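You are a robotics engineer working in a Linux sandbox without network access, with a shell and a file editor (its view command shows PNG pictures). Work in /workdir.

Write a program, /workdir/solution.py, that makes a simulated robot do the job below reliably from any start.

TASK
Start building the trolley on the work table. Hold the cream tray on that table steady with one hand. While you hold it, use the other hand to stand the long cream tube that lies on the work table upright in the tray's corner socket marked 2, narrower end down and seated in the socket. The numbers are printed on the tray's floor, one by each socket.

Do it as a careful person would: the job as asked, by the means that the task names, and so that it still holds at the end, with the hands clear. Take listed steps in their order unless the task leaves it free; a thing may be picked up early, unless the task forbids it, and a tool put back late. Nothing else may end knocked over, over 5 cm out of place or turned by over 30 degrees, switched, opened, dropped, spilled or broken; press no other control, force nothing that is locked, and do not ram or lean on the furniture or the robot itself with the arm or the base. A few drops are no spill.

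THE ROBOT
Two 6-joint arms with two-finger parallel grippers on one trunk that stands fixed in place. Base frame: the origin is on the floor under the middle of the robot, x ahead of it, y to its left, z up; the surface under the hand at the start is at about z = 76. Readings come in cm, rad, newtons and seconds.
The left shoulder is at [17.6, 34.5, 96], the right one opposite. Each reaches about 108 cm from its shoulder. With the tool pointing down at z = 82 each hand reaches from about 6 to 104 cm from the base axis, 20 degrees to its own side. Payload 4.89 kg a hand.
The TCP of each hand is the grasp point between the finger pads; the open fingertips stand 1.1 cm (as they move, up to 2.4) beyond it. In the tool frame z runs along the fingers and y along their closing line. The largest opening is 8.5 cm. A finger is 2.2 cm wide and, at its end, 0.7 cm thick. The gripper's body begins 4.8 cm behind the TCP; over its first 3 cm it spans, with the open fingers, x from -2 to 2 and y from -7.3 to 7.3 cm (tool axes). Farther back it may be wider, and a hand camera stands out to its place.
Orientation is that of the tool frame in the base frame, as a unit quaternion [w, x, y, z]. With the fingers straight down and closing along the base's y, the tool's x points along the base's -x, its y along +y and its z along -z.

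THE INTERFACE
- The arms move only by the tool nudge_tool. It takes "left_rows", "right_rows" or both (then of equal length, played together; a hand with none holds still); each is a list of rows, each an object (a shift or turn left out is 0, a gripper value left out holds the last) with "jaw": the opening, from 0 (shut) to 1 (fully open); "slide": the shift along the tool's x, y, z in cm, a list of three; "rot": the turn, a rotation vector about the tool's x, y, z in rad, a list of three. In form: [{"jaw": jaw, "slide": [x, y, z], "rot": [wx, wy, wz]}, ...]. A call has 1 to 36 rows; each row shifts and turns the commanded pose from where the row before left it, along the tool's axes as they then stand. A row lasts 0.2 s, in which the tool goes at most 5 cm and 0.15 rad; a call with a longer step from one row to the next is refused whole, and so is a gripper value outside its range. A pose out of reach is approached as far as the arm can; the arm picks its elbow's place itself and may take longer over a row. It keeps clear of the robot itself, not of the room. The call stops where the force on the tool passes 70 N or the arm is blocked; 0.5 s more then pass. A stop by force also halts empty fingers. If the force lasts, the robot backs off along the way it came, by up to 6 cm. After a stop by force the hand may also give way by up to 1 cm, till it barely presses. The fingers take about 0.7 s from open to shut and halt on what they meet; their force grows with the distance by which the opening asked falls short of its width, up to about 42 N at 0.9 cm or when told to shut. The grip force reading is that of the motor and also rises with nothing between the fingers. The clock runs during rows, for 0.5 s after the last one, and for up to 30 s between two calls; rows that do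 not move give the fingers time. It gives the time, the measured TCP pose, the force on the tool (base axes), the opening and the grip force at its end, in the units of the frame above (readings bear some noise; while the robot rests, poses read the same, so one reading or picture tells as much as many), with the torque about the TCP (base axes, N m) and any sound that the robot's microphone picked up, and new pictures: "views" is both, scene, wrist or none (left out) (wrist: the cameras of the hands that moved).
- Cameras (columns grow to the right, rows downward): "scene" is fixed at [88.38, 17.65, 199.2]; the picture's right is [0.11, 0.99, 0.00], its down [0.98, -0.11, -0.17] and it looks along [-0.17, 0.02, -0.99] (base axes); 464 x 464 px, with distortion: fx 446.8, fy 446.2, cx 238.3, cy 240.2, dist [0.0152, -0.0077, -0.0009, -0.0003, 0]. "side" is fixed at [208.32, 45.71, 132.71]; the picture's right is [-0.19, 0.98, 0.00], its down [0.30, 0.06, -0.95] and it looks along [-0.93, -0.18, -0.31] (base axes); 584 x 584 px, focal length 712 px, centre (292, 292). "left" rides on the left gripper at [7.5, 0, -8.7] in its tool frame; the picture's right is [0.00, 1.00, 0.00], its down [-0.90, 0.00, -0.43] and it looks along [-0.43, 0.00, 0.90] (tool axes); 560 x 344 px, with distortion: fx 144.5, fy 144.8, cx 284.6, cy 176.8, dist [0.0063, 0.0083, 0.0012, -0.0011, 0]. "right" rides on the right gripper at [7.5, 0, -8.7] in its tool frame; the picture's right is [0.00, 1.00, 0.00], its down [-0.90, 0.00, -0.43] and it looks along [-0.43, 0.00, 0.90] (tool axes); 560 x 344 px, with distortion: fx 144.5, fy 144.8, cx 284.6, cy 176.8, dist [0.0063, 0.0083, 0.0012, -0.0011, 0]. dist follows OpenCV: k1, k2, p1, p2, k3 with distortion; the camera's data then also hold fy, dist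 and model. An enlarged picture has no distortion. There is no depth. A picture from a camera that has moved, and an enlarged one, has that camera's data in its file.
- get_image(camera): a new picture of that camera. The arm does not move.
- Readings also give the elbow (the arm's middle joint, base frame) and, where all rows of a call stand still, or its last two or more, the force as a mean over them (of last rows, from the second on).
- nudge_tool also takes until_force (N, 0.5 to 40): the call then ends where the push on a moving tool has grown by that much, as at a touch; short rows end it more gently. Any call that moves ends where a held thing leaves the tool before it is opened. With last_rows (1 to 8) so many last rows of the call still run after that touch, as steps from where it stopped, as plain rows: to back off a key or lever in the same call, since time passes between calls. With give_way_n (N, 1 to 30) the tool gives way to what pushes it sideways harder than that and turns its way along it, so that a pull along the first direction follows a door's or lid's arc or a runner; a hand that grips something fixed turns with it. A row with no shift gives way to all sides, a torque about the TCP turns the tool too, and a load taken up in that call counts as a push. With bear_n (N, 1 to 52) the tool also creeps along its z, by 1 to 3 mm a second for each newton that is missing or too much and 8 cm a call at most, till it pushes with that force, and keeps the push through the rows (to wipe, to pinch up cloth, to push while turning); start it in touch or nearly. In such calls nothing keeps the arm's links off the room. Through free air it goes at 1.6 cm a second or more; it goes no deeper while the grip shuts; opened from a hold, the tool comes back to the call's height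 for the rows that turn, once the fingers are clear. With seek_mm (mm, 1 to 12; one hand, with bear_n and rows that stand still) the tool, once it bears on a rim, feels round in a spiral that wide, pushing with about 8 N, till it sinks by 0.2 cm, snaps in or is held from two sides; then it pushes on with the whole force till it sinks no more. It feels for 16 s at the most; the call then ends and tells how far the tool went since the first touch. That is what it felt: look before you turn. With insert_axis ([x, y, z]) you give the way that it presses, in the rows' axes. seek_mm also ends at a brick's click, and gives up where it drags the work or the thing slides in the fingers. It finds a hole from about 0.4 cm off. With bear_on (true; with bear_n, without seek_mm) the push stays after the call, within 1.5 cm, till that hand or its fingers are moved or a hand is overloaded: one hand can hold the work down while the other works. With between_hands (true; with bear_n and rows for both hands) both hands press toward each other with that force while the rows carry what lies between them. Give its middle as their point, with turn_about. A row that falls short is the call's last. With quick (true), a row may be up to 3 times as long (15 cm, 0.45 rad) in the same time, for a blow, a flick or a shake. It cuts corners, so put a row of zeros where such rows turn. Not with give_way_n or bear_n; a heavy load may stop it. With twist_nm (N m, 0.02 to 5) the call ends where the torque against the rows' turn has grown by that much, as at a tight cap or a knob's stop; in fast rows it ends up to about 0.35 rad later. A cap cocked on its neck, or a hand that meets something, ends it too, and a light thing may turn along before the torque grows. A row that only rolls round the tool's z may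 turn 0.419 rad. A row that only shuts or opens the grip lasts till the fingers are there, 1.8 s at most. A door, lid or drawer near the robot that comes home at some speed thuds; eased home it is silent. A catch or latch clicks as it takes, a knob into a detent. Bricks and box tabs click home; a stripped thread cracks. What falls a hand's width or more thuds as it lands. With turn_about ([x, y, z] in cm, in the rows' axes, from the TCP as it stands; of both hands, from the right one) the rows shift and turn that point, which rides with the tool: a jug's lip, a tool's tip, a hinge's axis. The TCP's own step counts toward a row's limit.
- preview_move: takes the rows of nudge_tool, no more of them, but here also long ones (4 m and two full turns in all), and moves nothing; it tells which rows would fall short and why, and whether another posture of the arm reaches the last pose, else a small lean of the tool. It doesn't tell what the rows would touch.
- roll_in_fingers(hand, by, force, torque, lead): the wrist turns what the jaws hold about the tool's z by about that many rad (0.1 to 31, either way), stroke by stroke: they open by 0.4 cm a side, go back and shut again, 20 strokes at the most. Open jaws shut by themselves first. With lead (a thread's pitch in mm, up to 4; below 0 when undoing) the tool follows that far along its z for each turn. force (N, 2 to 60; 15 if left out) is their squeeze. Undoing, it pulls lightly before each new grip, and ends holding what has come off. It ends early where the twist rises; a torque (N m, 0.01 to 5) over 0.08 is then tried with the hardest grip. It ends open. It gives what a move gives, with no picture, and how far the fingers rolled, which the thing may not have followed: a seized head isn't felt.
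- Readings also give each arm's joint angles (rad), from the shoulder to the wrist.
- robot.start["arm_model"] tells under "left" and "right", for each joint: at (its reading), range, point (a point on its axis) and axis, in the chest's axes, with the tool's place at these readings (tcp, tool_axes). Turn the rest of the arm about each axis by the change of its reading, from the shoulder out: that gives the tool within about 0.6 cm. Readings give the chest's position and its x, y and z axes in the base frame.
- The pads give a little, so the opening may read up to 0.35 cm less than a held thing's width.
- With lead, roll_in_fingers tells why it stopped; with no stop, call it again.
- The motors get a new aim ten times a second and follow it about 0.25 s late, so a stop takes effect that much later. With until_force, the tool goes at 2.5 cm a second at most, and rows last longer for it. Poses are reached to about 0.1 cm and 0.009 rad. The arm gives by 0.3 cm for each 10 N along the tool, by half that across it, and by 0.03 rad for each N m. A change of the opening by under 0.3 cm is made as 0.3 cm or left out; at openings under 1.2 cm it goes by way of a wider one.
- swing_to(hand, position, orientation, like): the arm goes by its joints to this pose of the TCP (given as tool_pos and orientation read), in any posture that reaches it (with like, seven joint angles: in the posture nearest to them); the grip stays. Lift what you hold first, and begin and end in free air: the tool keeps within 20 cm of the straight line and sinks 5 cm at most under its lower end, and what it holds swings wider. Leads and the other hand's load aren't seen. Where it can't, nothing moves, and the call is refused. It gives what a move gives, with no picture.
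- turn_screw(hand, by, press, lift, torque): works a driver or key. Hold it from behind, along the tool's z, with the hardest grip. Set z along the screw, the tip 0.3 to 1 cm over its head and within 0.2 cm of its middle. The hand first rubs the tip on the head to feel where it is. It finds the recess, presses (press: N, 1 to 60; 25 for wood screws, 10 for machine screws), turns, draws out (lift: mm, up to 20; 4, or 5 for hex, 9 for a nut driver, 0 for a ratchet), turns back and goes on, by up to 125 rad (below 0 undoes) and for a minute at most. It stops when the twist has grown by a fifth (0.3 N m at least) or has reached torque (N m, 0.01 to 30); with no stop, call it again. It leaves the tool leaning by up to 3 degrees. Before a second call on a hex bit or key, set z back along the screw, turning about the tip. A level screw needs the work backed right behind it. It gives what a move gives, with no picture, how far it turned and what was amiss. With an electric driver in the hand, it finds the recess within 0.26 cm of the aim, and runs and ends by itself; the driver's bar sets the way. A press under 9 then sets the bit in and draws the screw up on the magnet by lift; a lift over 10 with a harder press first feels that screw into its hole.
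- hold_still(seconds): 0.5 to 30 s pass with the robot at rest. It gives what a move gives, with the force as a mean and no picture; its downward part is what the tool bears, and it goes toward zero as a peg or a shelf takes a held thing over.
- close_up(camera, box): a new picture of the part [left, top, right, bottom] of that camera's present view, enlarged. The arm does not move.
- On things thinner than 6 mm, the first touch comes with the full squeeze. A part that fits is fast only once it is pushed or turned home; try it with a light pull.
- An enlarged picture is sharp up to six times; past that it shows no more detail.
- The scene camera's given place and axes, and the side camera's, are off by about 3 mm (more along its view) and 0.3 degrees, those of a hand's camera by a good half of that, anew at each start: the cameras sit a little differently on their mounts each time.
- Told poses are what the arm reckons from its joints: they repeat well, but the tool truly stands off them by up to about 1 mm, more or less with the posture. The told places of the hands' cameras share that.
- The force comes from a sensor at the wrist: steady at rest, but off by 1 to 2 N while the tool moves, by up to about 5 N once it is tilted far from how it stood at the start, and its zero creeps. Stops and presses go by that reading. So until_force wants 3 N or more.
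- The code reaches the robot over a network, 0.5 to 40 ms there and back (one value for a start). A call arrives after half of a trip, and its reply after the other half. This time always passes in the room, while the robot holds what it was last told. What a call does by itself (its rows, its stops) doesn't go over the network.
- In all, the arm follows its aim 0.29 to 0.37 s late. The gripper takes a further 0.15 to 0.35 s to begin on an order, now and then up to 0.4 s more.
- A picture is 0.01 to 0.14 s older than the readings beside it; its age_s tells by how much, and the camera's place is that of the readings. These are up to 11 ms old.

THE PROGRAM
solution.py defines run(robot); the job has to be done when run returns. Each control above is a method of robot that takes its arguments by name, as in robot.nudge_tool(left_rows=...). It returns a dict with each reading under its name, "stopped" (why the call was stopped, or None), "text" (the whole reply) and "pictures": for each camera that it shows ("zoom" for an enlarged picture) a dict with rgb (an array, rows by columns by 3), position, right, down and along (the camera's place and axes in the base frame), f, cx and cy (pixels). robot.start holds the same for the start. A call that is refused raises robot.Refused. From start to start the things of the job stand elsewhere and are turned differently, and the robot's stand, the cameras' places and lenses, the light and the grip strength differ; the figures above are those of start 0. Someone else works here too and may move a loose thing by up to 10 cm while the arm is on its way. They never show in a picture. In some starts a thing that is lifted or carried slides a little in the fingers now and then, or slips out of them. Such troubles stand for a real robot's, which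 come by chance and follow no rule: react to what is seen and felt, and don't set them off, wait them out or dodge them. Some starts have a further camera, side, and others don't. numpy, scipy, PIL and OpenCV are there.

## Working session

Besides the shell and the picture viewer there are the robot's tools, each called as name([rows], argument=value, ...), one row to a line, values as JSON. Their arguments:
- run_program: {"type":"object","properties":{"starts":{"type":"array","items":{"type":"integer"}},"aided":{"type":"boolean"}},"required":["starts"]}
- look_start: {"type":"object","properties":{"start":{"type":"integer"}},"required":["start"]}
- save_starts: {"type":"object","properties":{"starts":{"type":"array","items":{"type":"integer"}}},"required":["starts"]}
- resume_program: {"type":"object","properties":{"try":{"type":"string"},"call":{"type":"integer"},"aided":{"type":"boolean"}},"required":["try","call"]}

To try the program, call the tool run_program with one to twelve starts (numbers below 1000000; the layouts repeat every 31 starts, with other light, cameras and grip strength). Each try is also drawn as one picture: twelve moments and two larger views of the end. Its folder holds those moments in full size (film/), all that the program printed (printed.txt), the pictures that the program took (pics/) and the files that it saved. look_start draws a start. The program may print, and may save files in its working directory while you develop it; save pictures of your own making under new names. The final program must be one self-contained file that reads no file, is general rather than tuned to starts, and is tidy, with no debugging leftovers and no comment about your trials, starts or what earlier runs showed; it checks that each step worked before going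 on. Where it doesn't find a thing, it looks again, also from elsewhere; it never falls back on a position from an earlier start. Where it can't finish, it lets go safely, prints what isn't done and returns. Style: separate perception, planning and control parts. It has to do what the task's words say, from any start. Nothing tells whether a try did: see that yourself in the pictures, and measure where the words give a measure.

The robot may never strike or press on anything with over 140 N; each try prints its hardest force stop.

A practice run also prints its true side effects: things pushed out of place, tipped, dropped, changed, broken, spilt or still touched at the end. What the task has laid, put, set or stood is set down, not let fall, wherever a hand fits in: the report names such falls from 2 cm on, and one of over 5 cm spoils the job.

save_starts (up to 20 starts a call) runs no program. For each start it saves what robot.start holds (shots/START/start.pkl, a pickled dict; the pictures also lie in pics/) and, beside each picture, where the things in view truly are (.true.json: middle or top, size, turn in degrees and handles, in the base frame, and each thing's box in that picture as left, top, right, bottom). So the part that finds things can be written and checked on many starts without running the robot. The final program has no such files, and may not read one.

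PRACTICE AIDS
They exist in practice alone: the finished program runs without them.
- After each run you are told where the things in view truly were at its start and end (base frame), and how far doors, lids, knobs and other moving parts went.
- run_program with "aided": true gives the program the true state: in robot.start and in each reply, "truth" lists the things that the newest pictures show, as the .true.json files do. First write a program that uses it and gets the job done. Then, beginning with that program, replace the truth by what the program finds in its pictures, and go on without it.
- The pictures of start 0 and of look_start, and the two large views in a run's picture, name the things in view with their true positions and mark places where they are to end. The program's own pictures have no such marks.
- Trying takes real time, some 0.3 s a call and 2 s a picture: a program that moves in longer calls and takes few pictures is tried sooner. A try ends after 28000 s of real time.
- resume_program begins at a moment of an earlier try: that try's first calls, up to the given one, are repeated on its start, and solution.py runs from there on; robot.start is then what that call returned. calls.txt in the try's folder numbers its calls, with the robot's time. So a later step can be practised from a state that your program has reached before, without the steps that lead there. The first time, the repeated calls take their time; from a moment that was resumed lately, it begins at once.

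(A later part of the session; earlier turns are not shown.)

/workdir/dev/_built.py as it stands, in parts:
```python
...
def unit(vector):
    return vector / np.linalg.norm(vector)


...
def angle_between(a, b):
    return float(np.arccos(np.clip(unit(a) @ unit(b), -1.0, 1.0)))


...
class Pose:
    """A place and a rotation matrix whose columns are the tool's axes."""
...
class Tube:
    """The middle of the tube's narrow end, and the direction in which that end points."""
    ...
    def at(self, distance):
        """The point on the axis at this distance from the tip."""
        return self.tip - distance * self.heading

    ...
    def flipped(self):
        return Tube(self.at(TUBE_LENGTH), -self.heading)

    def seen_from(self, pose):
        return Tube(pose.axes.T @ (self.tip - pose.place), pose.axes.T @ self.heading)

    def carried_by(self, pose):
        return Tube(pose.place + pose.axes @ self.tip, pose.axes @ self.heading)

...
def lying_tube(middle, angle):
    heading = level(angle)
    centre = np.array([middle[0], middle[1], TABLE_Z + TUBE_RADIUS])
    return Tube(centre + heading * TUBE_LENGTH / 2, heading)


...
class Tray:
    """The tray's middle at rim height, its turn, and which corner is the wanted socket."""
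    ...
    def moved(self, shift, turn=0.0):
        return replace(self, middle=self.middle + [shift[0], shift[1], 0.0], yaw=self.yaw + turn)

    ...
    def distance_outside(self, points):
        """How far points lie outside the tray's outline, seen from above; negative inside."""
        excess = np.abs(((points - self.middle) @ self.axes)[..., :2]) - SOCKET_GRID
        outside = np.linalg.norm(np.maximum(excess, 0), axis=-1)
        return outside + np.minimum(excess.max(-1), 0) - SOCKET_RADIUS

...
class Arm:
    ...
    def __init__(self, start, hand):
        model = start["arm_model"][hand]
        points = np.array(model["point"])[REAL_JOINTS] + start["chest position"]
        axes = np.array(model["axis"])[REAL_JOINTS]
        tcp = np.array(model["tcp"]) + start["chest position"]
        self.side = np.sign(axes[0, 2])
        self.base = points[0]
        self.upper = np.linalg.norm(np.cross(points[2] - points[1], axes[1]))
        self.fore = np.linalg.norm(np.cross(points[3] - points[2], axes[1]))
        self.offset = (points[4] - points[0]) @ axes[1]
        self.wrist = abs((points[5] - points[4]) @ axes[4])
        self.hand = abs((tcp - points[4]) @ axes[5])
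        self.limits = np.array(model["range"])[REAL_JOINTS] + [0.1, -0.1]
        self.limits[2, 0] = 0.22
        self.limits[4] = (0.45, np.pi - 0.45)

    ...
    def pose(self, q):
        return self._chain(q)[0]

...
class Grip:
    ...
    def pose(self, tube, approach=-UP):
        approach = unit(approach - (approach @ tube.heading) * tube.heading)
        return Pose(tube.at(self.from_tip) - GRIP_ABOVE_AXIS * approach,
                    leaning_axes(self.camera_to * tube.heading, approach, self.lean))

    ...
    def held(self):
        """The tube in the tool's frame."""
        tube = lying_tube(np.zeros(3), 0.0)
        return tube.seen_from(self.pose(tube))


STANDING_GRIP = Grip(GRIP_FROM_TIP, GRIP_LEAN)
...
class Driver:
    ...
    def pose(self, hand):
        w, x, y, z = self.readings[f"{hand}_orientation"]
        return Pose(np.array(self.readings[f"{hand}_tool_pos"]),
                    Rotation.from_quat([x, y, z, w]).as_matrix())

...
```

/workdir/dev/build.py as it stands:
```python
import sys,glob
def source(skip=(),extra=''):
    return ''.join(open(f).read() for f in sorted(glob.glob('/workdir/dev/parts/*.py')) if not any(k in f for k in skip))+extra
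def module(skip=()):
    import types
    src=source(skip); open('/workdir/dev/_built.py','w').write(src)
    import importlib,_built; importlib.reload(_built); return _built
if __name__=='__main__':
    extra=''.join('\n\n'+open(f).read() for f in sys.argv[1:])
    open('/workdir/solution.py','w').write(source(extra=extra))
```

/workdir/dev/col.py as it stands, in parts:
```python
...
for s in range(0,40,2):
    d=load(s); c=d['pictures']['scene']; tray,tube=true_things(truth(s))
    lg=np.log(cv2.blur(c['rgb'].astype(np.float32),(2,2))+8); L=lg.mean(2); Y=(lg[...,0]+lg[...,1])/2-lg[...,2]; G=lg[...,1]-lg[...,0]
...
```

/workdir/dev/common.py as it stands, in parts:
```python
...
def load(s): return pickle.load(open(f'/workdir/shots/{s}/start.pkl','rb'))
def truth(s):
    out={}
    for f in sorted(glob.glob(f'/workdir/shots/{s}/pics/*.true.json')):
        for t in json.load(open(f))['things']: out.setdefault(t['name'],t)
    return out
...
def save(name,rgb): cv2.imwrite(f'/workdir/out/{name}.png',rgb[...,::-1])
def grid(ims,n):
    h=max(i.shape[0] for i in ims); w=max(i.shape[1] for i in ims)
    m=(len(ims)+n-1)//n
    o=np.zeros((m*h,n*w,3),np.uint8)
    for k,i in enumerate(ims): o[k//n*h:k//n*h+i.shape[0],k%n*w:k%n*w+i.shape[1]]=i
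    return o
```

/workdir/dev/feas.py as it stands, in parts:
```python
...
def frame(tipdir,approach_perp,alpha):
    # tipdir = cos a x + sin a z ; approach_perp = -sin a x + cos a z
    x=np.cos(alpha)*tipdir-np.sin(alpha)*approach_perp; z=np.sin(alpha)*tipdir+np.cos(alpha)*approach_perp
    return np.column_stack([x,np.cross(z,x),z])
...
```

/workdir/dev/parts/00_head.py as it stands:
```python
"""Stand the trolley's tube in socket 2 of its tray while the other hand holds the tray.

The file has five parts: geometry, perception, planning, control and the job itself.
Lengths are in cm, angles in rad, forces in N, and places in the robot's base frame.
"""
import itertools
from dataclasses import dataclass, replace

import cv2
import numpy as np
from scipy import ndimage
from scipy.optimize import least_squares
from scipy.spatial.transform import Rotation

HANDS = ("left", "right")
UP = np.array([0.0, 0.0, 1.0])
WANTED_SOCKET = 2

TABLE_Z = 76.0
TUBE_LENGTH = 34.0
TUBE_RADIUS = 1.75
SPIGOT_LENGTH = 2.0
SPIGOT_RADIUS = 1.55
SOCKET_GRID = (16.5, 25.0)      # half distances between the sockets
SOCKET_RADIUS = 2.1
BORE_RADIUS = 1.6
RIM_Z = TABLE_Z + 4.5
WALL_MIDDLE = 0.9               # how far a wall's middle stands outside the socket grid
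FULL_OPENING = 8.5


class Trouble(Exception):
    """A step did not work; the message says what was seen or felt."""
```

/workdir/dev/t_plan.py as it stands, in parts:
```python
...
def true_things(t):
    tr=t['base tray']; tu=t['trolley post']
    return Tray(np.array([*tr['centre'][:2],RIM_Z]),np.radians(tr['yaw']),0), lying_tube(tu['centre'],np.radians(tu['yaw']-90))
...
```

```bash
cd /workdir/dev; cat > parts/20_perception.py <<'E'

# ======================================================================================
# Perception
# ======================================================================================

CHART_CELL = 0.5
CHART_X, CHART_Y = np.arange(0, 150, CHART_CELL), np.arange(-100, 120, CHART_CELL)
FINGER_SLOPE = 0.09     # a hand camera sees its own gripper from this far down its picture
CLEAR_EDGE = 0.15       # a step in log brightness or colour that is an edge beyond doubt
FAINT_EDGE = 0.035


@dataclass(frozen=True, eq=False)
class Lens:
    """Where a camera stands, and how it maps places to pixels."""
    pose: Pose
    focal: np.ndarray
    centre: np.ndarray
    distortion: np.ndarray
    size: np.ndarray
    on_hand: bool

    @staticmethod
    def of(picture, camera):
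        axes = np.column_stack([picture[name] for name in ("right", "down", "along")])
        return Lens(Pose(np.array(picture["position"]), axes),
                    np.array([picture["f"], picture.get("fy", picture["f"])]),
                    np.array([picture["cx"], picture["cy"]]) - 0.5,
                    np.array(picture.get("dist", np.zeros(5))),
                    np.array(picture["rgb"].shape[1::-1]), camera in HANDS)

    def project(self, points):
        """The pixels of points, and whether each one is in view."""
        local = (points - self.pose.place) @ self.pose.axes
        depth = np.maximum(local[..., 2], 1e-3)
        x, y = local[..., 0] / depth, local[..., 1] / depth
        r2 = x * x + y * y
        seen = (r2 < 5.0) & (local[..., 2] > 1.0) & (y < (FINGER_SLOPE if self.on_hand else np.inf))
        if self.distortion.any():
            k1, k2, p1, p2, k3 = self.distortion
            r2 = np.minimum(r2, 5.0)
            gain = 1 + r2 * (k1 + r2 * (k2 + r2 * k3))
            x, y = (x * gain + 2 * p1 * x * y + p2 * (r2 + 2 * x * x),
                    y * gain + 2 * p2 * x * y + p1 * (r2 + 2 * y * y))
        pixels = np.stack([x, y], -1) * self.focal + self.centre
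        seen &= ((pixels > 2) & (pixels < self.size - 3)).all(-1)
        return np.clip(pixels, -1e4, 1e4), seen

    def box(self, points, margin):
        """The part of the picture that holds the points in view and a margin, or None."""
        pixels, seen = self.project(points)
        if not seen.any():
            return None
        depths = ((points[seen] - self.pose.place) @ self.pose.axes)[:, 2:]
        pad = margin * self.focal / depths
        low = np.maximum((pixels[seen] - pad).min(0), 0)
        high = np.minimum((pixels[seen] + pad).max(0), self.size - 1)
        return [int(value) for value in (*low, *np.ceil(high))]


class View:
    """A picture as log brightness and log warmth (red over blue), with its lens."""

    def __init__(self, picture, camera):
        self.lens = Lens.of(picture, camera)
        logs = np.log(picture["rgb"].astype(np.float32) + 8)
        self.channels = np.dstack([logs.mean(2), logs[..., 0] - logs[..., 2]])

    @property
    def eye(self):
        return self.lens.pose.place

    def sample(self, pixels):
        """The channels at a two-dimensional array of pixels."""
        return cv2.remap(self.channels, pixels.astype(np.float32), None, cv2.INTER_LINEAR,
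                         borderMode=cv2.BORDER_REPLICATE)

    def gradients(self, blur):
        """Both channels' slopes along both picture axes, as the heights of steps."""
        detail = (cv2.GaussianBlur(self.channels, (0, 0), blur)
                  - cv2.GaussianBlur(self.channels, (0, 0), 3 * blur))
        return np.stack(np.gradient(detail, axis=(1, 0)), -1) * (4 * blur)


# ---- Outlines: the edges that a thing shows to an eye, for any values of its unknowns -----

def circle(centre, radius, first, second, angles):
    """Points and tangents of circles in the plane of first and second."""
    cosine, sine = np.cos(angles)[..., None], np.sin(angles)[..., None]
    first, second = first[..., None, :], second[..., None, :]
    return (centre[..., None, :] + radius * (cosine * first + sine * second),
            cosine * second - sine * first)


def joined(parts):
    """One array of points and one of tangents from several pairs of them."""
    pairs = [np.broadcast_arrays(*part) for part in parts]
    return tuple(np.concatenate(arrays, -2) for arrays in zip(*pairs))


class TubeOutline:
    """A tube near a guess. Unknowns: shifts along it, sideways and deep; turns in the last two."""

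    BODY = np.linspace(SPIGOT_LENGTH + 0.3, TUBE_LENGTH - 0.3, 36)
    SPIGOT = np.linspace(0.25, SPIGOT_LENGTH - 0.3, 6)
    ARC = np.linspace(-1.0, 1.0, 11)
    PARTS = np.repeat(["body", "spigot", "tip", "butt"],
                      [2 * len(BODY), 2 * len(SPIGOT), len(ARC), len(ARC)])

    def __init__(self, guess, deep, pivot=TUBE_LENGTH / 2):
        self.guess, self.pivot = guess, pivot
        sideways = unit(np.cross(deep, guess.heading))
        self.frame = np.array([guess.heading, sideways, np.cross(guess.heading, sideways)])

    def thing(self, values):
        heading = self.guess.heading + values[..., 3:] @ self.frame[1:]
        heading = heading / np.linalg.norm(heading, axis=-1, keepdims=True)
        pivot = self.guess.at(self.pivot) + values[..., :3] @ self.frame
        return Tube(pivot + self.pivot * heading, heading)

    def edges(self, values, eye):
        tube = self.thing(values)
        beyond = ((eye - tube.tip) * tube.heading).sum(-1, keepdims=True)
        near = eye - tube.tip - beyond * tube.heading
        distance = np.linalg.norm(near, axis=-1, keepdims=True) + 1e-6
        near = near / distance
        side = np.cross(tube.heading, near)
        parts = []
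        for stations, radius in ((self.BODY, TUBE_RADIUS), (self.SPIGOT, SPIGOT_RADIUS)):
            graze = np.minimum(radius / distance, 0.99)
            for sign in (1, -1):
                start = tube.tip + radius * (graze * near + sign * np.sqrt(1 - graze ** 2) * side)
                parts.append((start[..., None, :] - stations[:, None] * tube.heading[..., None, :],
                              tube.heading[..., None, :]))
        for end, radius, face_seen in ((tube.tip, SPIGOT_RADIUS, beyond > 0),
                                       (tube.at(TUBE_LENGTH), TUBE_RADIUS, beyond < -TUBE_LENGTH)):
            parts.append(circle(end, radius, np.where(face_seen, -near, near), side, self.ARC))
        return joined(parts)


class TrayOutline:
    """A tray near a guess. Unknowns: two shifts and a turn."""

    RING = np.linspace(0, 2 * np.pi, 20, endpoint=False)
    WALL = np.linspace(-0.8, 0.8, 24)
    PARTS = np.repeat(["ring", "wall"], [4 * len(RING), 4 * len(WALL)])

    def __init__(self, guess):
        self.guess = guess

    def thing(self, values):
        return self.guess.moved(values[:2], values[2])

    def edges(self, values, eye):
        middle = self.guess.middle + values[..., :2] @ np.eye(3)[:2]
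        yaw = self.guess.yaw + values[..., 2]
        x = np.stack([np.cos(yaw), np.sin(yaw), 0 * yaw], -1)
        y = np.cross(UP, x)
        parts = [circle(middle + a * x + b * y, MOUTH_RADIUS, x, y, self.RING)
                 for a, b in Tray.CORNER_SIGNS * SOCKET_GRID]
        for out, along, (reach, span) in ((x, y, SOCKET_GRID), (-x, y, SOCKET_GRID),
                                          (y, x, SOCKET_GRID[::-1]), (-y, x, SOCKET_GRID[::-1])):
            face = middle + (reach + WALL_OUTSIDE) * out
            face_seen = ((eye - face) * out).sum(-1, keepdims=True) > 0
            face = face - np.where(face_seen, RIM_Z - TABLE_Z - 0.3, 0.7) * UP
            parts.append((face[..., None, :] + span * self.WALL[:, None] * along[..., None, :],
                          along[..., None, :]))
        return joined(parts)


class MouthOutline:
    """A socket's mouth near a guess. Unknowns: three shifts."""

    RING = np.linspace(0, 2 * np.pi, 60, endpoint=False)
    PARTS = np.repeat(["ring"], len(RING))

    def __init__(self, guess):
        self.guess = guess

    def thing(self, values):
        return self.guess + values

    def edges(self, values, eye):
        return joined([circle(self.thing(values), MOUTH_RADIUS, *np.eye(3)[:2], self.RING)])


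# ---- Fitting outlines to the edges in pictures --------------------------------------------

@dataclass(frozen=True, eq=False)
class Fit:
    """A fitted thing, and which points of its outline were in view and lay on an edge."""
    thing: object
    parts: np.ndarray
    seen: np.ndarray
    found: np.ndarray

    def count(self, *parts):
        return int((self.found & np.isin(self.parts, parts)).sum())

    def share(self, *parts):
        return self.count(*parts) / max(1, (self.seen & np.isin(self.parts, parts)).sum())


def edges_in(view, outline, values):
    """An outline's pixels, its normals there, and which of them are in view."""
    points, tangents = outline.edges(values, view.eye)
    pixels, seen = view.lens.project(points)
    along = view.lens.project(points + 0.02 * tangents)[0] - pixels
    along /= np.linalg.norm(along, axis=-1, keepdims=True) + 1e-9
    return pixels, along[..., ::-1] * [1, -1], seen


def grid_of(*spans):
    """All combinations of values within +-reach, for pairs of reach and step."""
    return np.array(list(itertools.product(
        *(np.arange(-round(reach / step), round(reach / step) + 1) * step for reach, step in spans))))


def scan(view, outline, candidates, blur):
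    """How well each candidate's outline lies on edges, with all its parts counting alike."""
    gradients = view.gradients(blur)
    scores = []
    for some in np.array_split(candidates, len(candidates) // 2000 + 1):
        pixels, normals, seen = edges_in(view, outline, some)
        columns, rows = np.moveaxis(np.rint(pixels * seen[..., None]).astype(int), -1, 0)
        steps = np.linalg.norm((gradients[rows, columns] * normals[..., None, :]).sum(-1), axis=-1)
        steps = np.tanh(steps / CLEAR_EDGE) * seen
        scores.append(sum(steps[:, part].sum(1) / np.maximum(seen[:, part].sum(1), 0.3 * part.sum())
                          for part in (outline.PARTS == name for name in set(outline.PARTS))))
    return np.concatenate(scores)


def nearest_edges(view, pixels, normals, reach):
    """For each pixel, how far along its normal the likeliest edge lies, and its height."""
    offsets = np.arange(-reach - 7, reach + 7.1, 0.5)
    line = pixels[:, None] + offsets[:, None] * normals[:, None]
    along = normals[:, None, ::-1] * [1, -1]
    profile = np.mean([view.sample(line + k * along) for k in (-2, -1, 0, 1, 2)], axis=0)
    slope = (ndimage.gaussian_filter1d(profile, 2.0, axis=1, order=1)
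             - ndimage.gaussian_filter1d(profile, 6.0, axis=1, order=1))
    steps = 8.5 * np.linalg.norm(slope, axis=-1)
    peaks = (steps >= np.roll(steps, 1, 1)) & (steps > np.roll(steps, -1, 1)) & (abs(offsets) <= reach)
    best = np.argmax(peaks * steps * np.exp(-(offsets / reach) ** 2), axis=1)
    rows = np.arange(len(best))
    before, top, after = (steps[rows, best + k] for k in (-1, 0, 1))
    between = 0.25 * (before - after) / np.minimum(before - 2 * top + after, -1e-9)
    return offsets[best] + np.clip(between, -0.25, 0.25), top * peaks[rows, best]


def refine(views, outline, start, spreads, reach=5.0, hidden=None):
    """Draws an outline onto the edges near it; spreads tell how well each unknown is known."""
    values = np.array(start, float)
    for width in (reach, max(0.6 * reach, 2.0), 2.0, 2.0):
        matches = []
        for view in views:
            pixels, normals, seen = edges_in(view, outline, values)
            if hidden:
                seen &= ~hidden(outline.edges(values, view.eye)[0], view.eye)
            offsets, steps = nearest_edges(view, pixels, normals, width)
            weights = seen * (steps > FAINT_EDGE) * np.sqrt(np.minimum(steps / CLEAR_EDGE, 1))
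            matches.append((view, pixels + offsets[:, None] * normals, normals, weights, seen))

        def misses(trial):
            return [((view.lens.project(outline.edges(trial, view.eye)[0])[0] - targets) * normals).sum(1)
                    for view, targets, normals, _, _ in matches]

        def residuals(trial):
            scale = 0.3 * width
            pulls = [match[3] * np.sign(miss) * scale * np.sqrt(np.log1p((miss / scale) ** 2))
                     for match, miss in zip(matches, misses(trial))]
            return np.concatenate([*pulls, (trial - start) / spreads])

        values = least_squares(residuals, values, x_scale=spreads, max_nfev=12).x
    found = [(match[3] > 0) & (abs(miss) < 1.2) for match, miss in zip(matches, misses(values))]
    return Fit(outline.thing(values), outline.PARTS,
               np.any([match[4] for match in matches], axis=0), np.any(found, axis=0))


def search(view, outline, spans, spreads, blur=2.0, hidden=None):
    """The best fit of an outline within spans of its guess."""
    candidates = grid_of(*spans)
    start = candidates[np.argmax(scan(view, outline, candidates, blur))]
    return refine([view], outline, start, np.array(spreads), 2.5 * blur, hidden)


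# ---- The table as seen from above ---------------------------------------------------------

def box_kernel(length, width, angle, offset=0.0, reach=36.0):
    """The chart cells of a turned rectangle, set off sideways from the kernel's middle."""
    steps = np.arange(-reach, reach + 0.01, CHART_CELL)
    x, y = np.meshgrid(steps, steps, indexing="ij")
    along, across = x * np.cos(angle) + y * np.sin(angle), y * np.cos(angle) - x * np.sin(angle)
    inside = (np.clip((length / 2 - abs(along)) / CHART_CELL + 0.5, 0, 1)
              * np.clip((width / 2 - abs(across - offset)) / CHART_CELL + 0.5, 0, 1))
    return inside.astype(np.float32)


def correlate(image, kernel):
    return cv2.filter2D(image.astype(np.float32), -1, kernel, borderType=cv2.BORDER_CONSTANT)


class Chart:
    """A view laid out on a level plane, with colours taken relative to the table's."""

    def __init__(self, view, height):
        x, y = np.meshgrid(CHART_X, CHART_Y, indexing="ij")
        self.places = np.dstack([x, y, np.full_like(x, height)])
        pixels, self.seen = view.lens.project(self.places)
        self.seen &= np.linalg.norm(self.places - view.eye, axis=-1) < 2.6 * (view.eye[2] - height)
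        channels = view.sample(pixels)
        known = channels[self.seen] if self.seen.any() else channels[0]
        light = known[known[:, 0] >= np.percentile(known[:, 0], 70) - 0.5]
        grey = np.percentile(light[:, 1], 35)
        table = np.median(light[abs(light[:, 1] - grey) < 0.06], axis=0)
        self.lightness, self.warmth = np.moveaxis(channels - table, -1, 0)
        self.cream = (np.clip((self.warmth - 0.07) / 0.08, 0, 1) * (self.warmth < 0.5)
                      * (self.lightness > -0.45) * self.seen)
        self.bare = (abs(self.warmth) < 0.1) & (abs(self.lightness) < 0.55) & self.seen

    def rough_tray(self):
        """The tray's likeliest place and turn, and the share of its outline that agrees."""
        length, width = 2 * (np.add(SOCKET_GRID, WALL_OUTSIDE))
        other = self.bare & (self.cream < 0.2)
        best = (-np.inf, None)
        for yaw in np.radians(np.arange(0, 180, 2.5)):
            whole = box_kernel(length, width, yaw)
            border = whole - box_kernel(length - 8, width - 8, yaw)
            around = box_kernel(length + 11, width + 11, yaw, reach=42) - box_kernel(
                length + 3, width + 3, yaw, reach=42)
            score = (correlate(self.cream - other, border / border.sum())
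                     - correlate(self.cream, around / around.sum()))
            cell = np.unravel_index(score.argmax(), score.shape)
            if score[cell] > best[0]:
                best = (score[cell], Tray(self.places[cell], yaw))
        return best[1], best[0]

    def rough_tubes(self, tray):
        """The likeliest places of a lying tube, best first; either end may be the tip."""
        outside = tray.distance_outside(self.places)
        off_walls = self.seen & ((outside > -0.3) | (outside < -3.0)) & (self.lightness > -0.9)
        brightness = np.minimum(self.lightness, 0.9) * (self.cream > 0.5) + np.minimum(self.lightness, 0) * (self.cream <= 0.5)
        image = np.where(outside < 0, 2.5 * brightness, self.cream)
        best, angles = np.full(outside.shape, -np.inf), np.zeros(outside.shape)
        for angle in np.radians(np.arange(0, 180, 3)):
            def mean(values, length, width, offset=0.0):
                kernel = box_kernel(length, width, angle, offset, reach=21)
                return correlate(values, kernel / kernel.sum())

            core = mean(self.cream * off_walls, TUBE_LENGTH - 1, 2.2)
            flanks = [mean(self.cream * (outside > 0), TUBE_LENGTH, 1.2, k) for k in (-3.0, 3.0)]
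            overrun = mean(self.cream * (outside > 0), TUBE_LENGTH + 7, 2.2) * (TUBE_LENGTH + 7) / 8 - mean(self.cream * (outside > 0), TUBE_LENGTH - 1, 2.2) * (TUBE_LENGTH - 1) / 8
            score = mean(self.cream * (outside > 0), TUBE_LENGTH - 1, 2.2) - np.minimum(*flanks) - 0.3 * np.maximum(*flanks) - 0.3 * overrun
            angles[score > best] = angle
            best = np.maximum(best, score)
        peaks = np.argwhere((best == ndimage.maximum_filter(best, 13)) & (best > 0.2))
        cells = sorted(map(tuple, peaks), key=lambda cell: -best[cell])[:4]
        return [(best[cell], lying_tube(self.places[cell], angles[cell])) for cell in cells]
E
python - <<'E'
import re
p='/workdir/dev/parts/00_head.py'; s=open(p).read()
s=s.replace("TUBE_RADIUS = 1.75","TUBE_RADIUS = 1.8").replace("SPIGOT_RADIUS = 1.55","SPIGOT_RADIUS = 1.6").replace("BORE_RADIUS = 1.6\n","MOUTH_RADIUS = 1.7\n").replace("WALL_MIDDLE = 0.9               # how far a wall's middle stands outside the socket grid\n","WALL_MIDDLE = 0.7               # how far a wall's middle stands outside the socket grid\nWALL_OUTSIDE = 1.57             # and its outer face\n")
open(p,'w').write(s)
E
cat > t_rough.py <<'E'
from t_plan import *
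for s in range(40):
    d=load(s); tray,tube=true_things(truth(s)); t0=time.time()
    v=View(d['pictures']['scene'],'scene')
    T,sc=Chart(v,RIM_Z-1).rough_tray(); T=replace(T,middle=np.r_[T.middle[:2],RIM_Z]); t1=time.time()
    f=search(v,TrayOutline(T),[(1,.33),(1,.33),(.03,.01)],[1,1,.03],1.2); t2=time.time()
    e=lambda T:f'{(T.middle-tray.middle)[:2].round(2)} {np.degrees((T.yaw-tray.yaw+np.pi/2)%np.pi-np.pi/2):.1f}'
    c=Chart(v,TABLE_Z+TUBE_RADIUS).rough_tubes(f.thing); t3=time.time()
    fs=[search(v,TubeOutline(u,UP),[(2,.25),(1,.25),(0,1),(.04,.02),(0,1)],[1,1,.02,.03,.001],1.2) for u in (c[0][1],c[0][1].flipped())]
    g=lambda u:f'{(u.middle-tube.middle)[:2].round(2)} {np.degrees(angle_between(u.heading,tube.heading)):.1f}'
    print(s,f'tray {sc:.2f}',e(T),'->',e(f.thing),f"{f.share('ring'):.2f} {f.share('wall'):.2f}",'| tube',[round(float(k[0]),2) for k in c],g(c[0][1]),'->',[(g(k.thing),[round(float(k.share(p)),2) for p in('body','spigot','tip','butt')]) for k in fs[:1]],f'{t1-t0:.1f} {t2-t1:.1f} {t3-t2:.1f} {time.time()-t3:.1f}')
E
python t_rough.py
```

```text
0 tray 0.98 [ 0.  -0.2] 1.0 -> [-0.03 -0.22] 0.2 0.91 1.00 | tube [0.93, 0.25, 0.23] [ 0.3 -0.4] 1.0 -> [('[ 0.01 -0.18] 0.1', [1.0, 1.0, 1.0, 1.0])] 0.8 0.1 2.1 0.1
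1 tray 0.97 [0.3 0.5] 0.0 -> [0.06 0.22] 0.3 0.74 0.81 | tube [0.93, 0.35, 0.31, 0.25] [-0.2  0.6] 1.0 -> [('[0.28 0.3 ] 0.1', [1.0, 1.0, 1.0, 1.0])] 0.9 0.1 2.2 0.1
2 tray 0.98 [ 0.2 -0.5] -0.5 -> [ 0.18 -0.38] 0.4 1.00 1.00 | tube [0.89, 0.22, 0.21, 0.21] [ 0.8 -0.9] 1.0 -> [('[ 0.24 -0.49] 0.0', [1.0, 1.0, 1.0, 1.0])] 0.8 0.1 2.3 0.1
3 tray 0.97 [-0.2 -0.3] 1.0 -> [-0.08 -0.05] 0.1 0.89 1.00 | tube [0.93] [0.3 0.1] 1.0 -> [('[0.04 0.16] 0.1', [1.0, 1.0, 1.0, 1.0])] 0.8 0.1 2.2 0.1
4 tray 0.98 [1.1 0. ] 0.0 -> [0.93 0.18] -0.6 0.78 1.00 | tube [0.92, 0.31, 0.3] [0.8 0.1] 1.0 -> [('[0.78 0.23] 0.3', [1.0, 1.0, 1.0, 1.0])] 0.8 0.1 2.2 0.1
5 tray 0.72 [ 0.1 -0.1] -0.5 -> [ 0.65 -0.29] 0.2 0.70 0.79 | tube [0.91, 0.4, 0.23, 0.22] [ 1.3 -0.9] 1.0 -> [('[ 0.41 -0.36] 0.1', [1.0, 1.0, 1.0, 1.0])] 0.8 0.1 2.3 0.1
6 tray 0.97 [0.2 0. ] 1.5 -> [ 0.17 -0.21] 0.6 0.85 1.00 | tube [0.93, 0.41, 0.38, 0.22] [ 0.3 -0.4] 1.0 -> [('[ 0.34 -0.43] 0.1', [1.0, 1.0, 1.0, 1.0])] 0.7 0.1 2.2 0.1
7 tray 0.99 [-0.4 -0.5] -1.0 -> [-0.06 -0.27] -0.2 0.75 0.51 | tube [0.85, 0.44, 0.42, 0.32] [-0.7 -0.4] 1.0 -> [('[-0.24 -0.81] 0.2', [1.0, 1.0, 1.0, 1.0])] 0.7 0.1 2.2 0.1
8 tray 0.98 [-1.  -0.3] 0.5 -> [-1.25  0.03] 0.2 0.86 0.75 | tube [0.93, 0.42, 0.4, 0.26] [-1.2 -0.4] 1.0 -> [('[-1.31 -0.39] 0.2', [1.0, 1.0, 1.0, 1.0])] 0.8 0.1 2.1 0.1
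9 tray 0.98 [-0.5  0.2] 0.5 -> [-0.28  0.44] -0.3 0.80 1.00 | tube [0.93, 0.21, 0.2] [-0.7  0.6] 1.0 -> [('[-0.31  0.45] 0.0', [1.0, 1.0, 1.0, 1.0])] 0.6 0.1 1.8 0.1
10 tray 0.69 [-0.7  0.5] -1.5 -> [-0.2   0.18] -0.5 0.85 0.90 | tube [0.81, 0.73, 0.21] [-0.7  0.6] 1.0 -> [('[-0.3  0.3] 0.1', [0.96, 1.0, 1.0, 0.64])] 0.7 0.1 2.1 0.1
11 tray 0.98 [-0.3  0.4] -0.5 -> [0.13 0.93] 0.4 0.80 0.75 | tube [0.9, 0.28, 0.28, 0.27] [0.3 0.1] 1.0 -> [('[-0.05  0.51] 0.0', [1.0, 1.0, 1.0, 1.0])] 0.8 0.1 2.2 0.1
12 tray 0.84 [-0.3 -0.6] 0.0 -> [-0.12 -0.23] -0.3 0.70 0.91 | tube [0.93, 0.42, 0.27, 0.27] [-0.2 -0.4] 1.0 -> [('[ 0.04 -0.33] 0.2', [1.0, 1.0, 1.0, 1.0])] 0.8 0.1 2.1 0.1
13 tray 0.98 [1. 0.] -1.0 -> [ 0.68 -0.22] -0.5 0.78 1.00 | tube [0.93, 0.26, 0.24, 0.21] [ 1.3 -0.4] 1.0 -> [('[ 0.83 -0.09] 0.1', [1.0, 1.0, 1.0, 1.0])] 0.6 0.0 2.0 0.1
14 tray 0.92 [-0.4 -0.3] 1.5 -> [-0.3  -0.11] 0.4 0.76 0.98 | tube [0.89, 0.68, 0.64, 0.61] [-1.2  0.1] 1.0 -> [('[-0.51 -0.47] 0.0', [1.0, 1.0, 1.0, 1.0])] 0.7 0.1 2.1 0.1
15 tray 0.96 [1.  0.1] 0.0 -> [0.75 0.17] -0.4 0.75 0.99 | tube [0.55, 0.55, 0.28, 0.26] [ 8.8 -5.4] 2.0 -> [('[10.94 -6.87] 0.2', [0.65, 0.42, 0.73, 0.0])] 0.7 0.1 2.0 0.1
16 tray 0.53 [ 0.  -0.2] 1.0 -> [0.51 0.28] 0.3 0.66 0.89 | tube [0.92, 0.68, 0.68, 0.68] [0.3 0.1] 1.0 -> [('[0.12 0.37] 0.0', [1.0, 1.0, 0.82, 1.0])] 0.7 0.1 1.9 0.1
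17 tray 0.98 [-0.5 -0.1] -0.5 -> [-0.46  0.1 ] -0.4 0.79 1.00 | tube [0.92, 0.3, 0.28] [-0.2 -0.4] 1.0 -> [('[-0.54  0.17] 0.1', [1.0, 1.0, 1.0, 1.0])] 0.7 0.1 2.3 0.1
18 tray 0.98 [-0.2 -0.4] 0.0 -> [-0.39  0.07] 0.0 0.75 1.00 | tube [0.91, 0.38, 0.37, 0.29] [ 0.3 -0.4] 1.0 -> [('[-0.36  0.  ] 0.0', [1.0, 1.0, 1.0, 1.0])] 0.9 0.1 2.4 0.1
19 tray 0.95 [-0.5 -0.2] -0.5 -> [-0.17 -0.03] 0.3 0.93 0.88 | tube [0.92, 0.36, 0.23, 0.23] [-0.7  0.1] 1.0 -> [('[-0.22 -0.2 ] 0.2', [1.0, 1.0, 1.0, 1.0])] 0.9 0.1 2.3 0.1
20 tray 0.98 [0.6 0. ] 0.0 -> [-0.03  0.24] 0.4 0.80 0.64 | tube [0.9, 0.53, 0.52, 0.28] [0.3 0.1] 1.0 -> [('[0.2  0.15] 0.1', [1.0, 1.0, 1.0, 1.0])] 0.7 0.1 2.0 0.1
21 tray 0.77 [-0.8 -0.7] 0.5 -> [-0.82 -0.35] -0.2 0.70 0.89 | tube [0.92, 0.27, 0.27] [-0.7 -0.4] 1.0 -> [('[-1.09 -0.16] 0.2', [0.97, 1.0, 1.0, 1.0])] 0.7 0.1 1.9 0.1
22 tray 0.98 [0.4 0.4] 0.0 -> [0.59 0.66] -0.5 1.00 1.00 | tube [0.92, 0.24, 0.23, 0.23] [-0.2  1.1] 2.0 -> [('[0.16 0.82] 0.7', [1.0, 1.0, 1.0, 1.0])] 0.6 0.1 1.9 0.1
23 tray 0.97 [ 0.1 -0.6] -0.5 -> [ 0.14 -0.61] -0.4 0.96 0.64 | tube [0.92, 0.35, 0.33, 0.27] [ 0.3 -0.9] 1.0 -> [('[ 0.   -0.73] 0.1', [1.0, 1.0, 1.0, 1.0])] 0.7 0.1 1.9 0.1
24 tray 0.92 [-0.3 -0.2] -0.5 -> [-0.14  0.21] -0.1 0.74 0.97 | tube [0.92, 0.23, 0.22, 0.21] [-0.2  0.1] 1.0 -> [('[-0.38  0.11] 0.2', [1.0, 1.0, 1.0, 1.0])] 0.7 0.1 1.9 0.1
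25 tray 0.99 [0.2 0.5] -1.0 -> [0.12 0.34] -0.1 0.86 1.00 | tube [0.57, 0.57, 0.56, 0.21] [11.3 -7.4] 2.0 -> [('[12.99 -8.41] 0.6', [0.56, 1.0, 1.0, 0.0])] 0.7 0.1 2.0 0.1
26 tray 0.98 [-0.8 -0.8] -0.5 -> [-0.58 -0.43] -0.1 0.81 1.00 | tube [0.92, 0.22, 0.22] [-0.7 -0.4] 1.0 -> [('[-0.58 -0.35] 0.1', [1.0, 1.0, 1.0, 1.0])] 0.8 0.1 2.2 0.1
27 tray 0.98 [-0.4  0.3] 0.0 -> [-0.34  0.3 ] -0.4 0.79 1.00 | tube [0.93, 0.3, 0.3] [-0.7  0.6] 1.0 -> [('[-0.57  0.4 ] 0.3', [1.0, 1.0, 1.0, 1.0])] 0.7 0.1 2.1 0.1
28 tray 0.98 [-0.1  0.5] 0.5 -> [0.12 0.55] -0.6 0.80 0.64 | tube [0.91, 0.46, 0.44, 0.32] [-0.2  0.1] 1.0 -> [('[-0.15  0.06] 0.1', [1.0, 1.0, 1.0, 1.0])] 0.7 0.1 2.1 0.1
29 tray 0.94 [ 0.3 -0.1] -1.5 -> [-0.16 -0.07] -0.3 1.00 0.98 | tube [0.98, 0.7, 0.6, 0.59] [-1.2  0.6] 1.0 -> [('[-0.45 -0.  ] 0.2', [0.96, 1.0, 1.0, 0.27])] 0.7 0.1 2.1 0.1
30 tray 0.96 [ 0.2 -0.6] 0.0 -> [-0.4  -0.27] 0.1 0.74 1.00 | tube [0.9, 0.26, 0.22, 0.21] [-0.7  0.1] 1.0 -> [('[-0.33 -0.24] 0.1', [1.0, 1.0, 1.0, 1.0])] 0.7 0.1 2.1 0.1
31 tray 0.73 [0.5 0.8] 1.0 -> [0.4  0.68] -0.1 0.80 1.00 | tube [0.94] [0.3 1.1] 1.0 -> [('[0.38 1.16] 0.2', [1.0, 1.0, 1.0, 1.0])] 0.8 0.1 2.1 0.2
32 tray 0.92 [ 0.3 -0.5] 0.0 -> [ 0.1  -0.47] -0.4 0.72 0.96 | tube [0.92, 0.27, 0.26, 0.2] [-0.2 -0.4] 1.0 -> [('[-0.02 -0.66] 0.0', [1.0, 1.0, 1.0, 1.0])] 0.7 0.1 2.1 0.1
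33 tray 0.98 [-0.3 -0.5] -0.5 -> [-0.24 -0.15] 0.0 0.95 1.00 | tube [0.91, 0.21] [-0.2 -0.4] 1.0 -> [('[-0.56 -0.22] 0.2', [1.0, 1.0, 1.0, 1.0])] 0.7 0.1 2.1 0.1
34 tray 0.97 [0.3 0.7] 1.0 -> [0.3  0.69] 0.0 0.78 0.95 | tube [0.92, 0.29, 0.28, 0.27] [0.3 0.1] 1.0 -> [('[0.29 0.37] 0.0', [1.0, 1.0, 1.0, 1.0])] 0.7 0.1 2.0 0.1
35 tray 0.98 [0.6 0.5] 0.0 -> [0.61 0.5 ] -0.6 0.70 1.00 | tube [0.92, 0.36, 0.35, 0.21] [0.3 0.6] 1.0 -> [('[0.46 0.64] 0.3', [1.0, 1.0, 1.0, 1.0])] 0.7 0.1 2.1 0.1
36 tray 0.97 [0.6 0.4] -0.5 -> [0.63 0.44] 0.5 0.64 1.00 | tube [0.92, 0.36, 0.33, 0.24] [0.8 0.1] 1.0 -> [('[0.82 0.24] 0.1', [1.0, 1.0, 1.0, 1.0])] 0.7 0.1 2.1 0.1
37 tray 0.98 [0.2 0.5] 1.5 -> [0.26 0.31] 0.5 0.68 1.00 | tube [0.93, 0.33, 0.33] [0.8 0.1] 1.0 -> [('[0.4  0.28] 0.0', [1.0, 1.0, 1.0, 1.0])] 0.7 0.1 2.1 0.1
38 tray 0.97 [ 0.1 -0.5] -1.0 -> [ 0.17 -0.07] -0.3 0.81 1.00 | tube [0.93, 0.41, 0.38, 0.36] [ 0.3 -0.4] 1.0 -> [('[-0.05 -0.05] 0.2', [1.0, 1.0, 1.0, 1.0])] 0.7 0.1 2.1 0.1
39 tray 0.98 [0.5 0.2] 0.5 -> [0.32 0.45] 0.1 0.88 0.97 | tube [0.91, 0.33, 0.32, 0.29] [ 0.8 -0.4] 1.0 -> [('[0.25 0.01] 0.1', [1.0, 1.0, 1.0, 1.0])] 0.7 0.1 2.1 0.1
```

```bash
cd /workdir/dev; cat > viz.py <<'E'
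from t_plan import *
def draw(rgb,view,outline,fit=None,k=2,values=None):
    im=cv2.resize(rgb,None,fx=k,fy=k,interpolation=cv2.INTER_CUBIC)
    n={TubeOutline:5}.get(type(outline),3)
    px,nr,seen=edges_in(view,outline,np.zeros(n) if values is None else values)
    for i,p in enumerate(px):
        if not seen[i]: continue
        c=(255,255,0) if fit is None else (0,255,0) if fit.found[i] else (255,0,0) if fit.seen[i] else (0,0,255)
        cv2.circle(im,tuple(np.rint(((p+.5)*k-.5)*16).astype(int)),20,c,-1,cv2.LINE_AA,4)
    return im
def tool(r,h):
    w,x,y,z=r[h+'_orientation']; return Pose(np.array(r[h+'_tool_pos']),Rotation.from_quat([x,y,z,w]).as_matrix())
E
cat > t_wrist.py <<'E'
from viz import *
ims=[]
for f in sorted(glob.glob('../runs/*/shots.pkl')):
    try: sh=pickle.load(open(f,'rb'))
    except Exception as e: continue
    for s in sh:
        if len(s)<5: continue
        tag,cam,pic,r,tr=s
        if cam not in HANDS or not tag.startswith(('gripped','lifted','wait','hover')): continue
        if r[cam+'_grip_width']<3: continue
        P=tool(r,cam); v=View(pic,cam); g=STANDING_GRIP.held.carried_by(P); t0=time.time()
        fit=search(v,TubeOutline(g,P.axes[:,2],12),[(3,.15),(.15,.15),(1,.33),(0,1),(.2,.033)],[2,.3,1,.03,.2],2.0 if pic['f']>200 else 1.3)
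        H=fit.thing.seen_from(P); N=STANDING_GRIP.held
        print(f[8:-10],tag,int(pic['f']),'dtip',(H.tip-N.tip).round(2),'dhead',(H.heading-N.heading).round(3),[f"{fit.share(p):.2f}/{fit.count(p)}" for p in('body','spigot','tip')],r[cam+'_grip_width'],f'{time.time()-t0:.1f}')
        if 'start26' in f or 'start12' in f: ims.append(draw(pic['rgb'],v,TubeOutline(fit.thing,UP+.1),fit,1))
save('a',grid(ims[:16],4))
E
python t_wrist.py
```

```text
004_start24 gripped 144 dtip [ 1.71 -0.04 -5.03] dhead [ 0.129 -0.02  -0.401] ['0.89/16', '0.50/6', '0.00/0'] 3.44 0.3
004_start24 gripped 253 dtip [ 1.56  0.11 -5.57] dhead [ 0.133 -0.003 -0.462] ['0.94/15', '0.00/0', '0.00/0'] 3.44 0.3
004_start24 lifted 144 dtip [ 1.65  0.01 -5.18] dhead [ 0.128 -0.016 -0.392] ['0.88/14', '0.33/4', '0.00/0'] 3.44 0.3
004_start24 lifted 253 dtip [ 0.7   0.06 -5.38] dhead [ 0.13  -0.008 -0.414] ['0.86/12', '0.00/0', '0.00/0'] 3.44 0.3
004_start24 gripped 144 dtip [0.34 0.13 0.16] dhead [ 0.003  0.002 -0.005] ['1.00/18', '0.83/10', '1.00/11'] 3.44 0.3
004_start24 gripped 253 dtip [0.36 0.13 0.27] dhead [ 0.     0.003 -0.   ] ['1.00/20', '1.00/12', '1.00/11'] 3.44 0.3
004_start24 lifted 144 dtip [0.36 0.17 0.2 ] dhead [ 0.003  0.003 -0.006] ['1.00/18', '0.83/10', '1.00/11'] 3.44 0.3
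004_start24 lifted 253 dtip [0.37 0.18 0.29] dhead [ 0.002  0.003 -0.004] ['1.00/20', '1.00/12', '1.00/11'] 3.44 0.3
005_start0 gripped 144 dtip [ 1.5  -0.13 -5.98] dhead [ 0.134  0.004 -0.515] ['1.00/16', '1.00/12', '0.00/0'] 3.44 0.3
005_start0 gripped 253 dtip [ 1.55  0.22 -4.31] dhead [ 0.114  0.036 -0.304] ['0.67/12', '0.50/6', '0.00/0'] 3.44 0.3
005_start0 lifted 144 dtip [ 1.71 -0.07 -5.77] dhead [ 0.134  0.008 -0.483] ['1.00/18', '0.83/10', '0.00/0'] 3.44 0.3
005_start0 lifted 253 dtip [ 1.22 -0.05 -5.4 ] dhead [ 0.132  0.013 -0.437] ['0.94/15', '0.08/1', '0.09/1'] 3.44 0.3
005_start0 gripped 144 dtip [3.96 0.15 0.28] dhead [ 0.078  0.    -0.169] ['0.73/19', '1.00/12', '1.00/2'] 3.44 0.3
005_start0 gripped 253 dtip [4.26 0.29 1.43] dhead [ 0.053  0.011 -0.106] ['0.79/22', '1.00/12', '1.00/4'] 3.44 0.3
005_start0 lifted 144 dtip [2.22 0.22 0.11] dhead [ 0.071  0.009 -0.15 ] ['0.73/16', '1.00/12', '0.18/2'] 3.44 0.3
005_start0 lifted 253 dtip [ 1.77  0.21 -0.11] dhead [ 0.069  0.01  -0.145] ['0.77/17', '1.00/12', '0.27/3'] 3.44 0.3
005_start0 wait 144 dtip [ 3.45 -0.15  0.42] dhead [ 0.037 -0.006 -0.07 ] ['0.81/21', '1.00/12', '0.36/4'] 3.48 0.3
005_start0 wait 253 dtip [ 4.49 -0.17  1.09] dhead [ 0.061 -0.017 -0.125] ['0.75/21', '1.00/12', '1.00/1'] 3.48 0.3
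005_start0 hover4 144 dtip [ 3.16 -0.14  0.43] dhead [ 0.018  0.002 -0.032] ['0.71/20', '1.00/12', '0.00/0'] 3.48 0.3
005_start0 hover4 515 dtip [ 4.45 -0.15  1.22] dhead [ 0.011 -0.004 -0.02 ] ['0.15/2', '1.00/12', '1.00/1'] 3.48 0.3
005_start0 hover1.5 144 dtip [ 1.32  0.   -0.55] dhead [ 0.069 -0.007 -0.147] ['0.55/11', '1.00/12', '0.27/3'] 3.44 0.3
005_start0 hover1.5 515 dtip [ 4.1  -0.08  0.41] dhead [ 0.045  0.019 -0.088] ['0.40/4', '0.67/8', '1.00/2'] 3.44 0.3
005_start0 hover0.5 144 dtip [ 3.06 -0.06  0.08] dhead [ 0.078 -0.016 -0.171] ['0.50/12', '1.00/12', '1.00/11'] 3.44 0.3
005_start0 hover0.5 515 dtip [ 3.03 -0.06  0.11] dhead [ 0.061  0.015 -0.124] ['0.38/3', '0.92/11', '0.64/7'] 3.44 0.3
005_start28 gripped 144 dtip [3.4  0.25 0.41] dhead [ 0.059  0.007 -0.119] ['0.81/21', '1.00/12', '0.27/3'] 3.48 0.3
005_start28 gripped 253 dtip [4.35 0.23 0.85] dhead [ 0.057  0.006 -0.116] ['0.79/22', '1.00/12', '1.00/2'] 3.48 0.3
005_start28 lifted 144 dtip [ 3.76  0.06 -0.26] dhead [ 0.082 -0.007 -0.18 ] ['0.77/20', '0.83/10', '0.50/2'] 3.48 0.3
005_start28 lifted 253 dtip [3.43 0.18 0.41] dhead [ 0.06   0.004 -0.122] ['0.77/20', '1.00/12', '0.18/2'] 3.48 0.3
006_start12 gripped 144 dtip [-0.02 -0.1   0.27] dhead [-0.003  0.001  0.004] ['1.00/18', '0.83/10', '1.00/11'] 3.45 0.3
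006_start12 gripped 253 dtip [-0.   -0.1   0.36] dhead [-0.003  0.     0.006] ['1.00/18', '1.00/12', '1.00/11'] 3.45 0.3
006_start20 gripped 144 dtip [0.   0.22 0.48] dhead [-0.004  0.001  0.007] ['1.00/18', '0.83/10', '1.00/11'] 3.43 0.3
006_start20 gripped 253 dtip [0.05 0.21 0.61] dhead [-0.005  0.     0.009] ['1.00/18', '1.00/12', '1.00/11'] 3.43 0.3
006_start26 gripped 144 dtip [ 0.01 -0.07 -0.04] dhead [ 0.007 -0.    -0.012] ['1.00/18', '0.83/10', '1.00/11'] 3.44 0.3
006_start26 gripped 253 dtip [ 0.03 -0.08  0.08] dhead [ 0.003 -0.001 -0.005] ['1.00/18', '1.00/12', '1.00/11'] 3.44 0.3
006_start26 lifted 144 dtip [ 0.   -0.01  0.09] dhead [-0.003  0.001  0.006] ['1.00/18', '0.83/10', '1.00/11'] 3.44 0.3
006_start26 lifted 253 dtip [ 0.01 -0.02  0.08] dhead [ 0.001 -0.    -0.001] ['1.00/18', '1.00/12', '1.00/11'] 3.44 0.3
006_start26 wait 144 dtip [0.11 0.08 0.97] dhead [-0.041  0.009  0.065] ['1.00/20', '1.00/12', '0.91/10'] 3.44 0.3
006_start26 wait 253 dtip [0.02 0.01 0.18] dhead [ 0.    -0.001 -0.   ] ['1.00/18', '0.83/10', '0.91/10'] 3.44 0.3
006_start26 hover4 144 dtip [ 0.1  -0.04  0.65] dhead [-0.029 -0.002  0.047] ['0.95/19', '1.00/12', '1.00/11'] 3.44 0.3
006_start26 hover4 515 dtip [-0.02 -0.03 -0.01] dhead [-0.016 -0.004  0.026] ['0.00/0', '0.83/10', '1.00/11'] 3.44 0.3
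006_start26 hover1.5 144 dtip [ 0.11 -0.02  0.7 ] dhead [-0.034 -0.001  0.054] ['0.95/19', '1.00/12', '1.00/11'] 3.44 0.3
006_start26 hover1.5 515 dtip [1.51 0.2  1.  ] dhead [-0.02   0.001  0.033] ['0.50/2', '0.50/6', '0.73/8'] 3.44 0.3
006_start26 hover0.5 144 dtip [0.13 0.03 0.57] dhead [-0.015  0.003  0.026] ['0.95/19', '1.00/12', '1.00/11'] 3.44 0.3
006_start26 hover0.5 515 dtip [0.52 0.06 0.95] dhead [-0.075 -0.002  0.112] ['0.50/1', '0.92/11', '0.55/6'] 3.44 0.3
```

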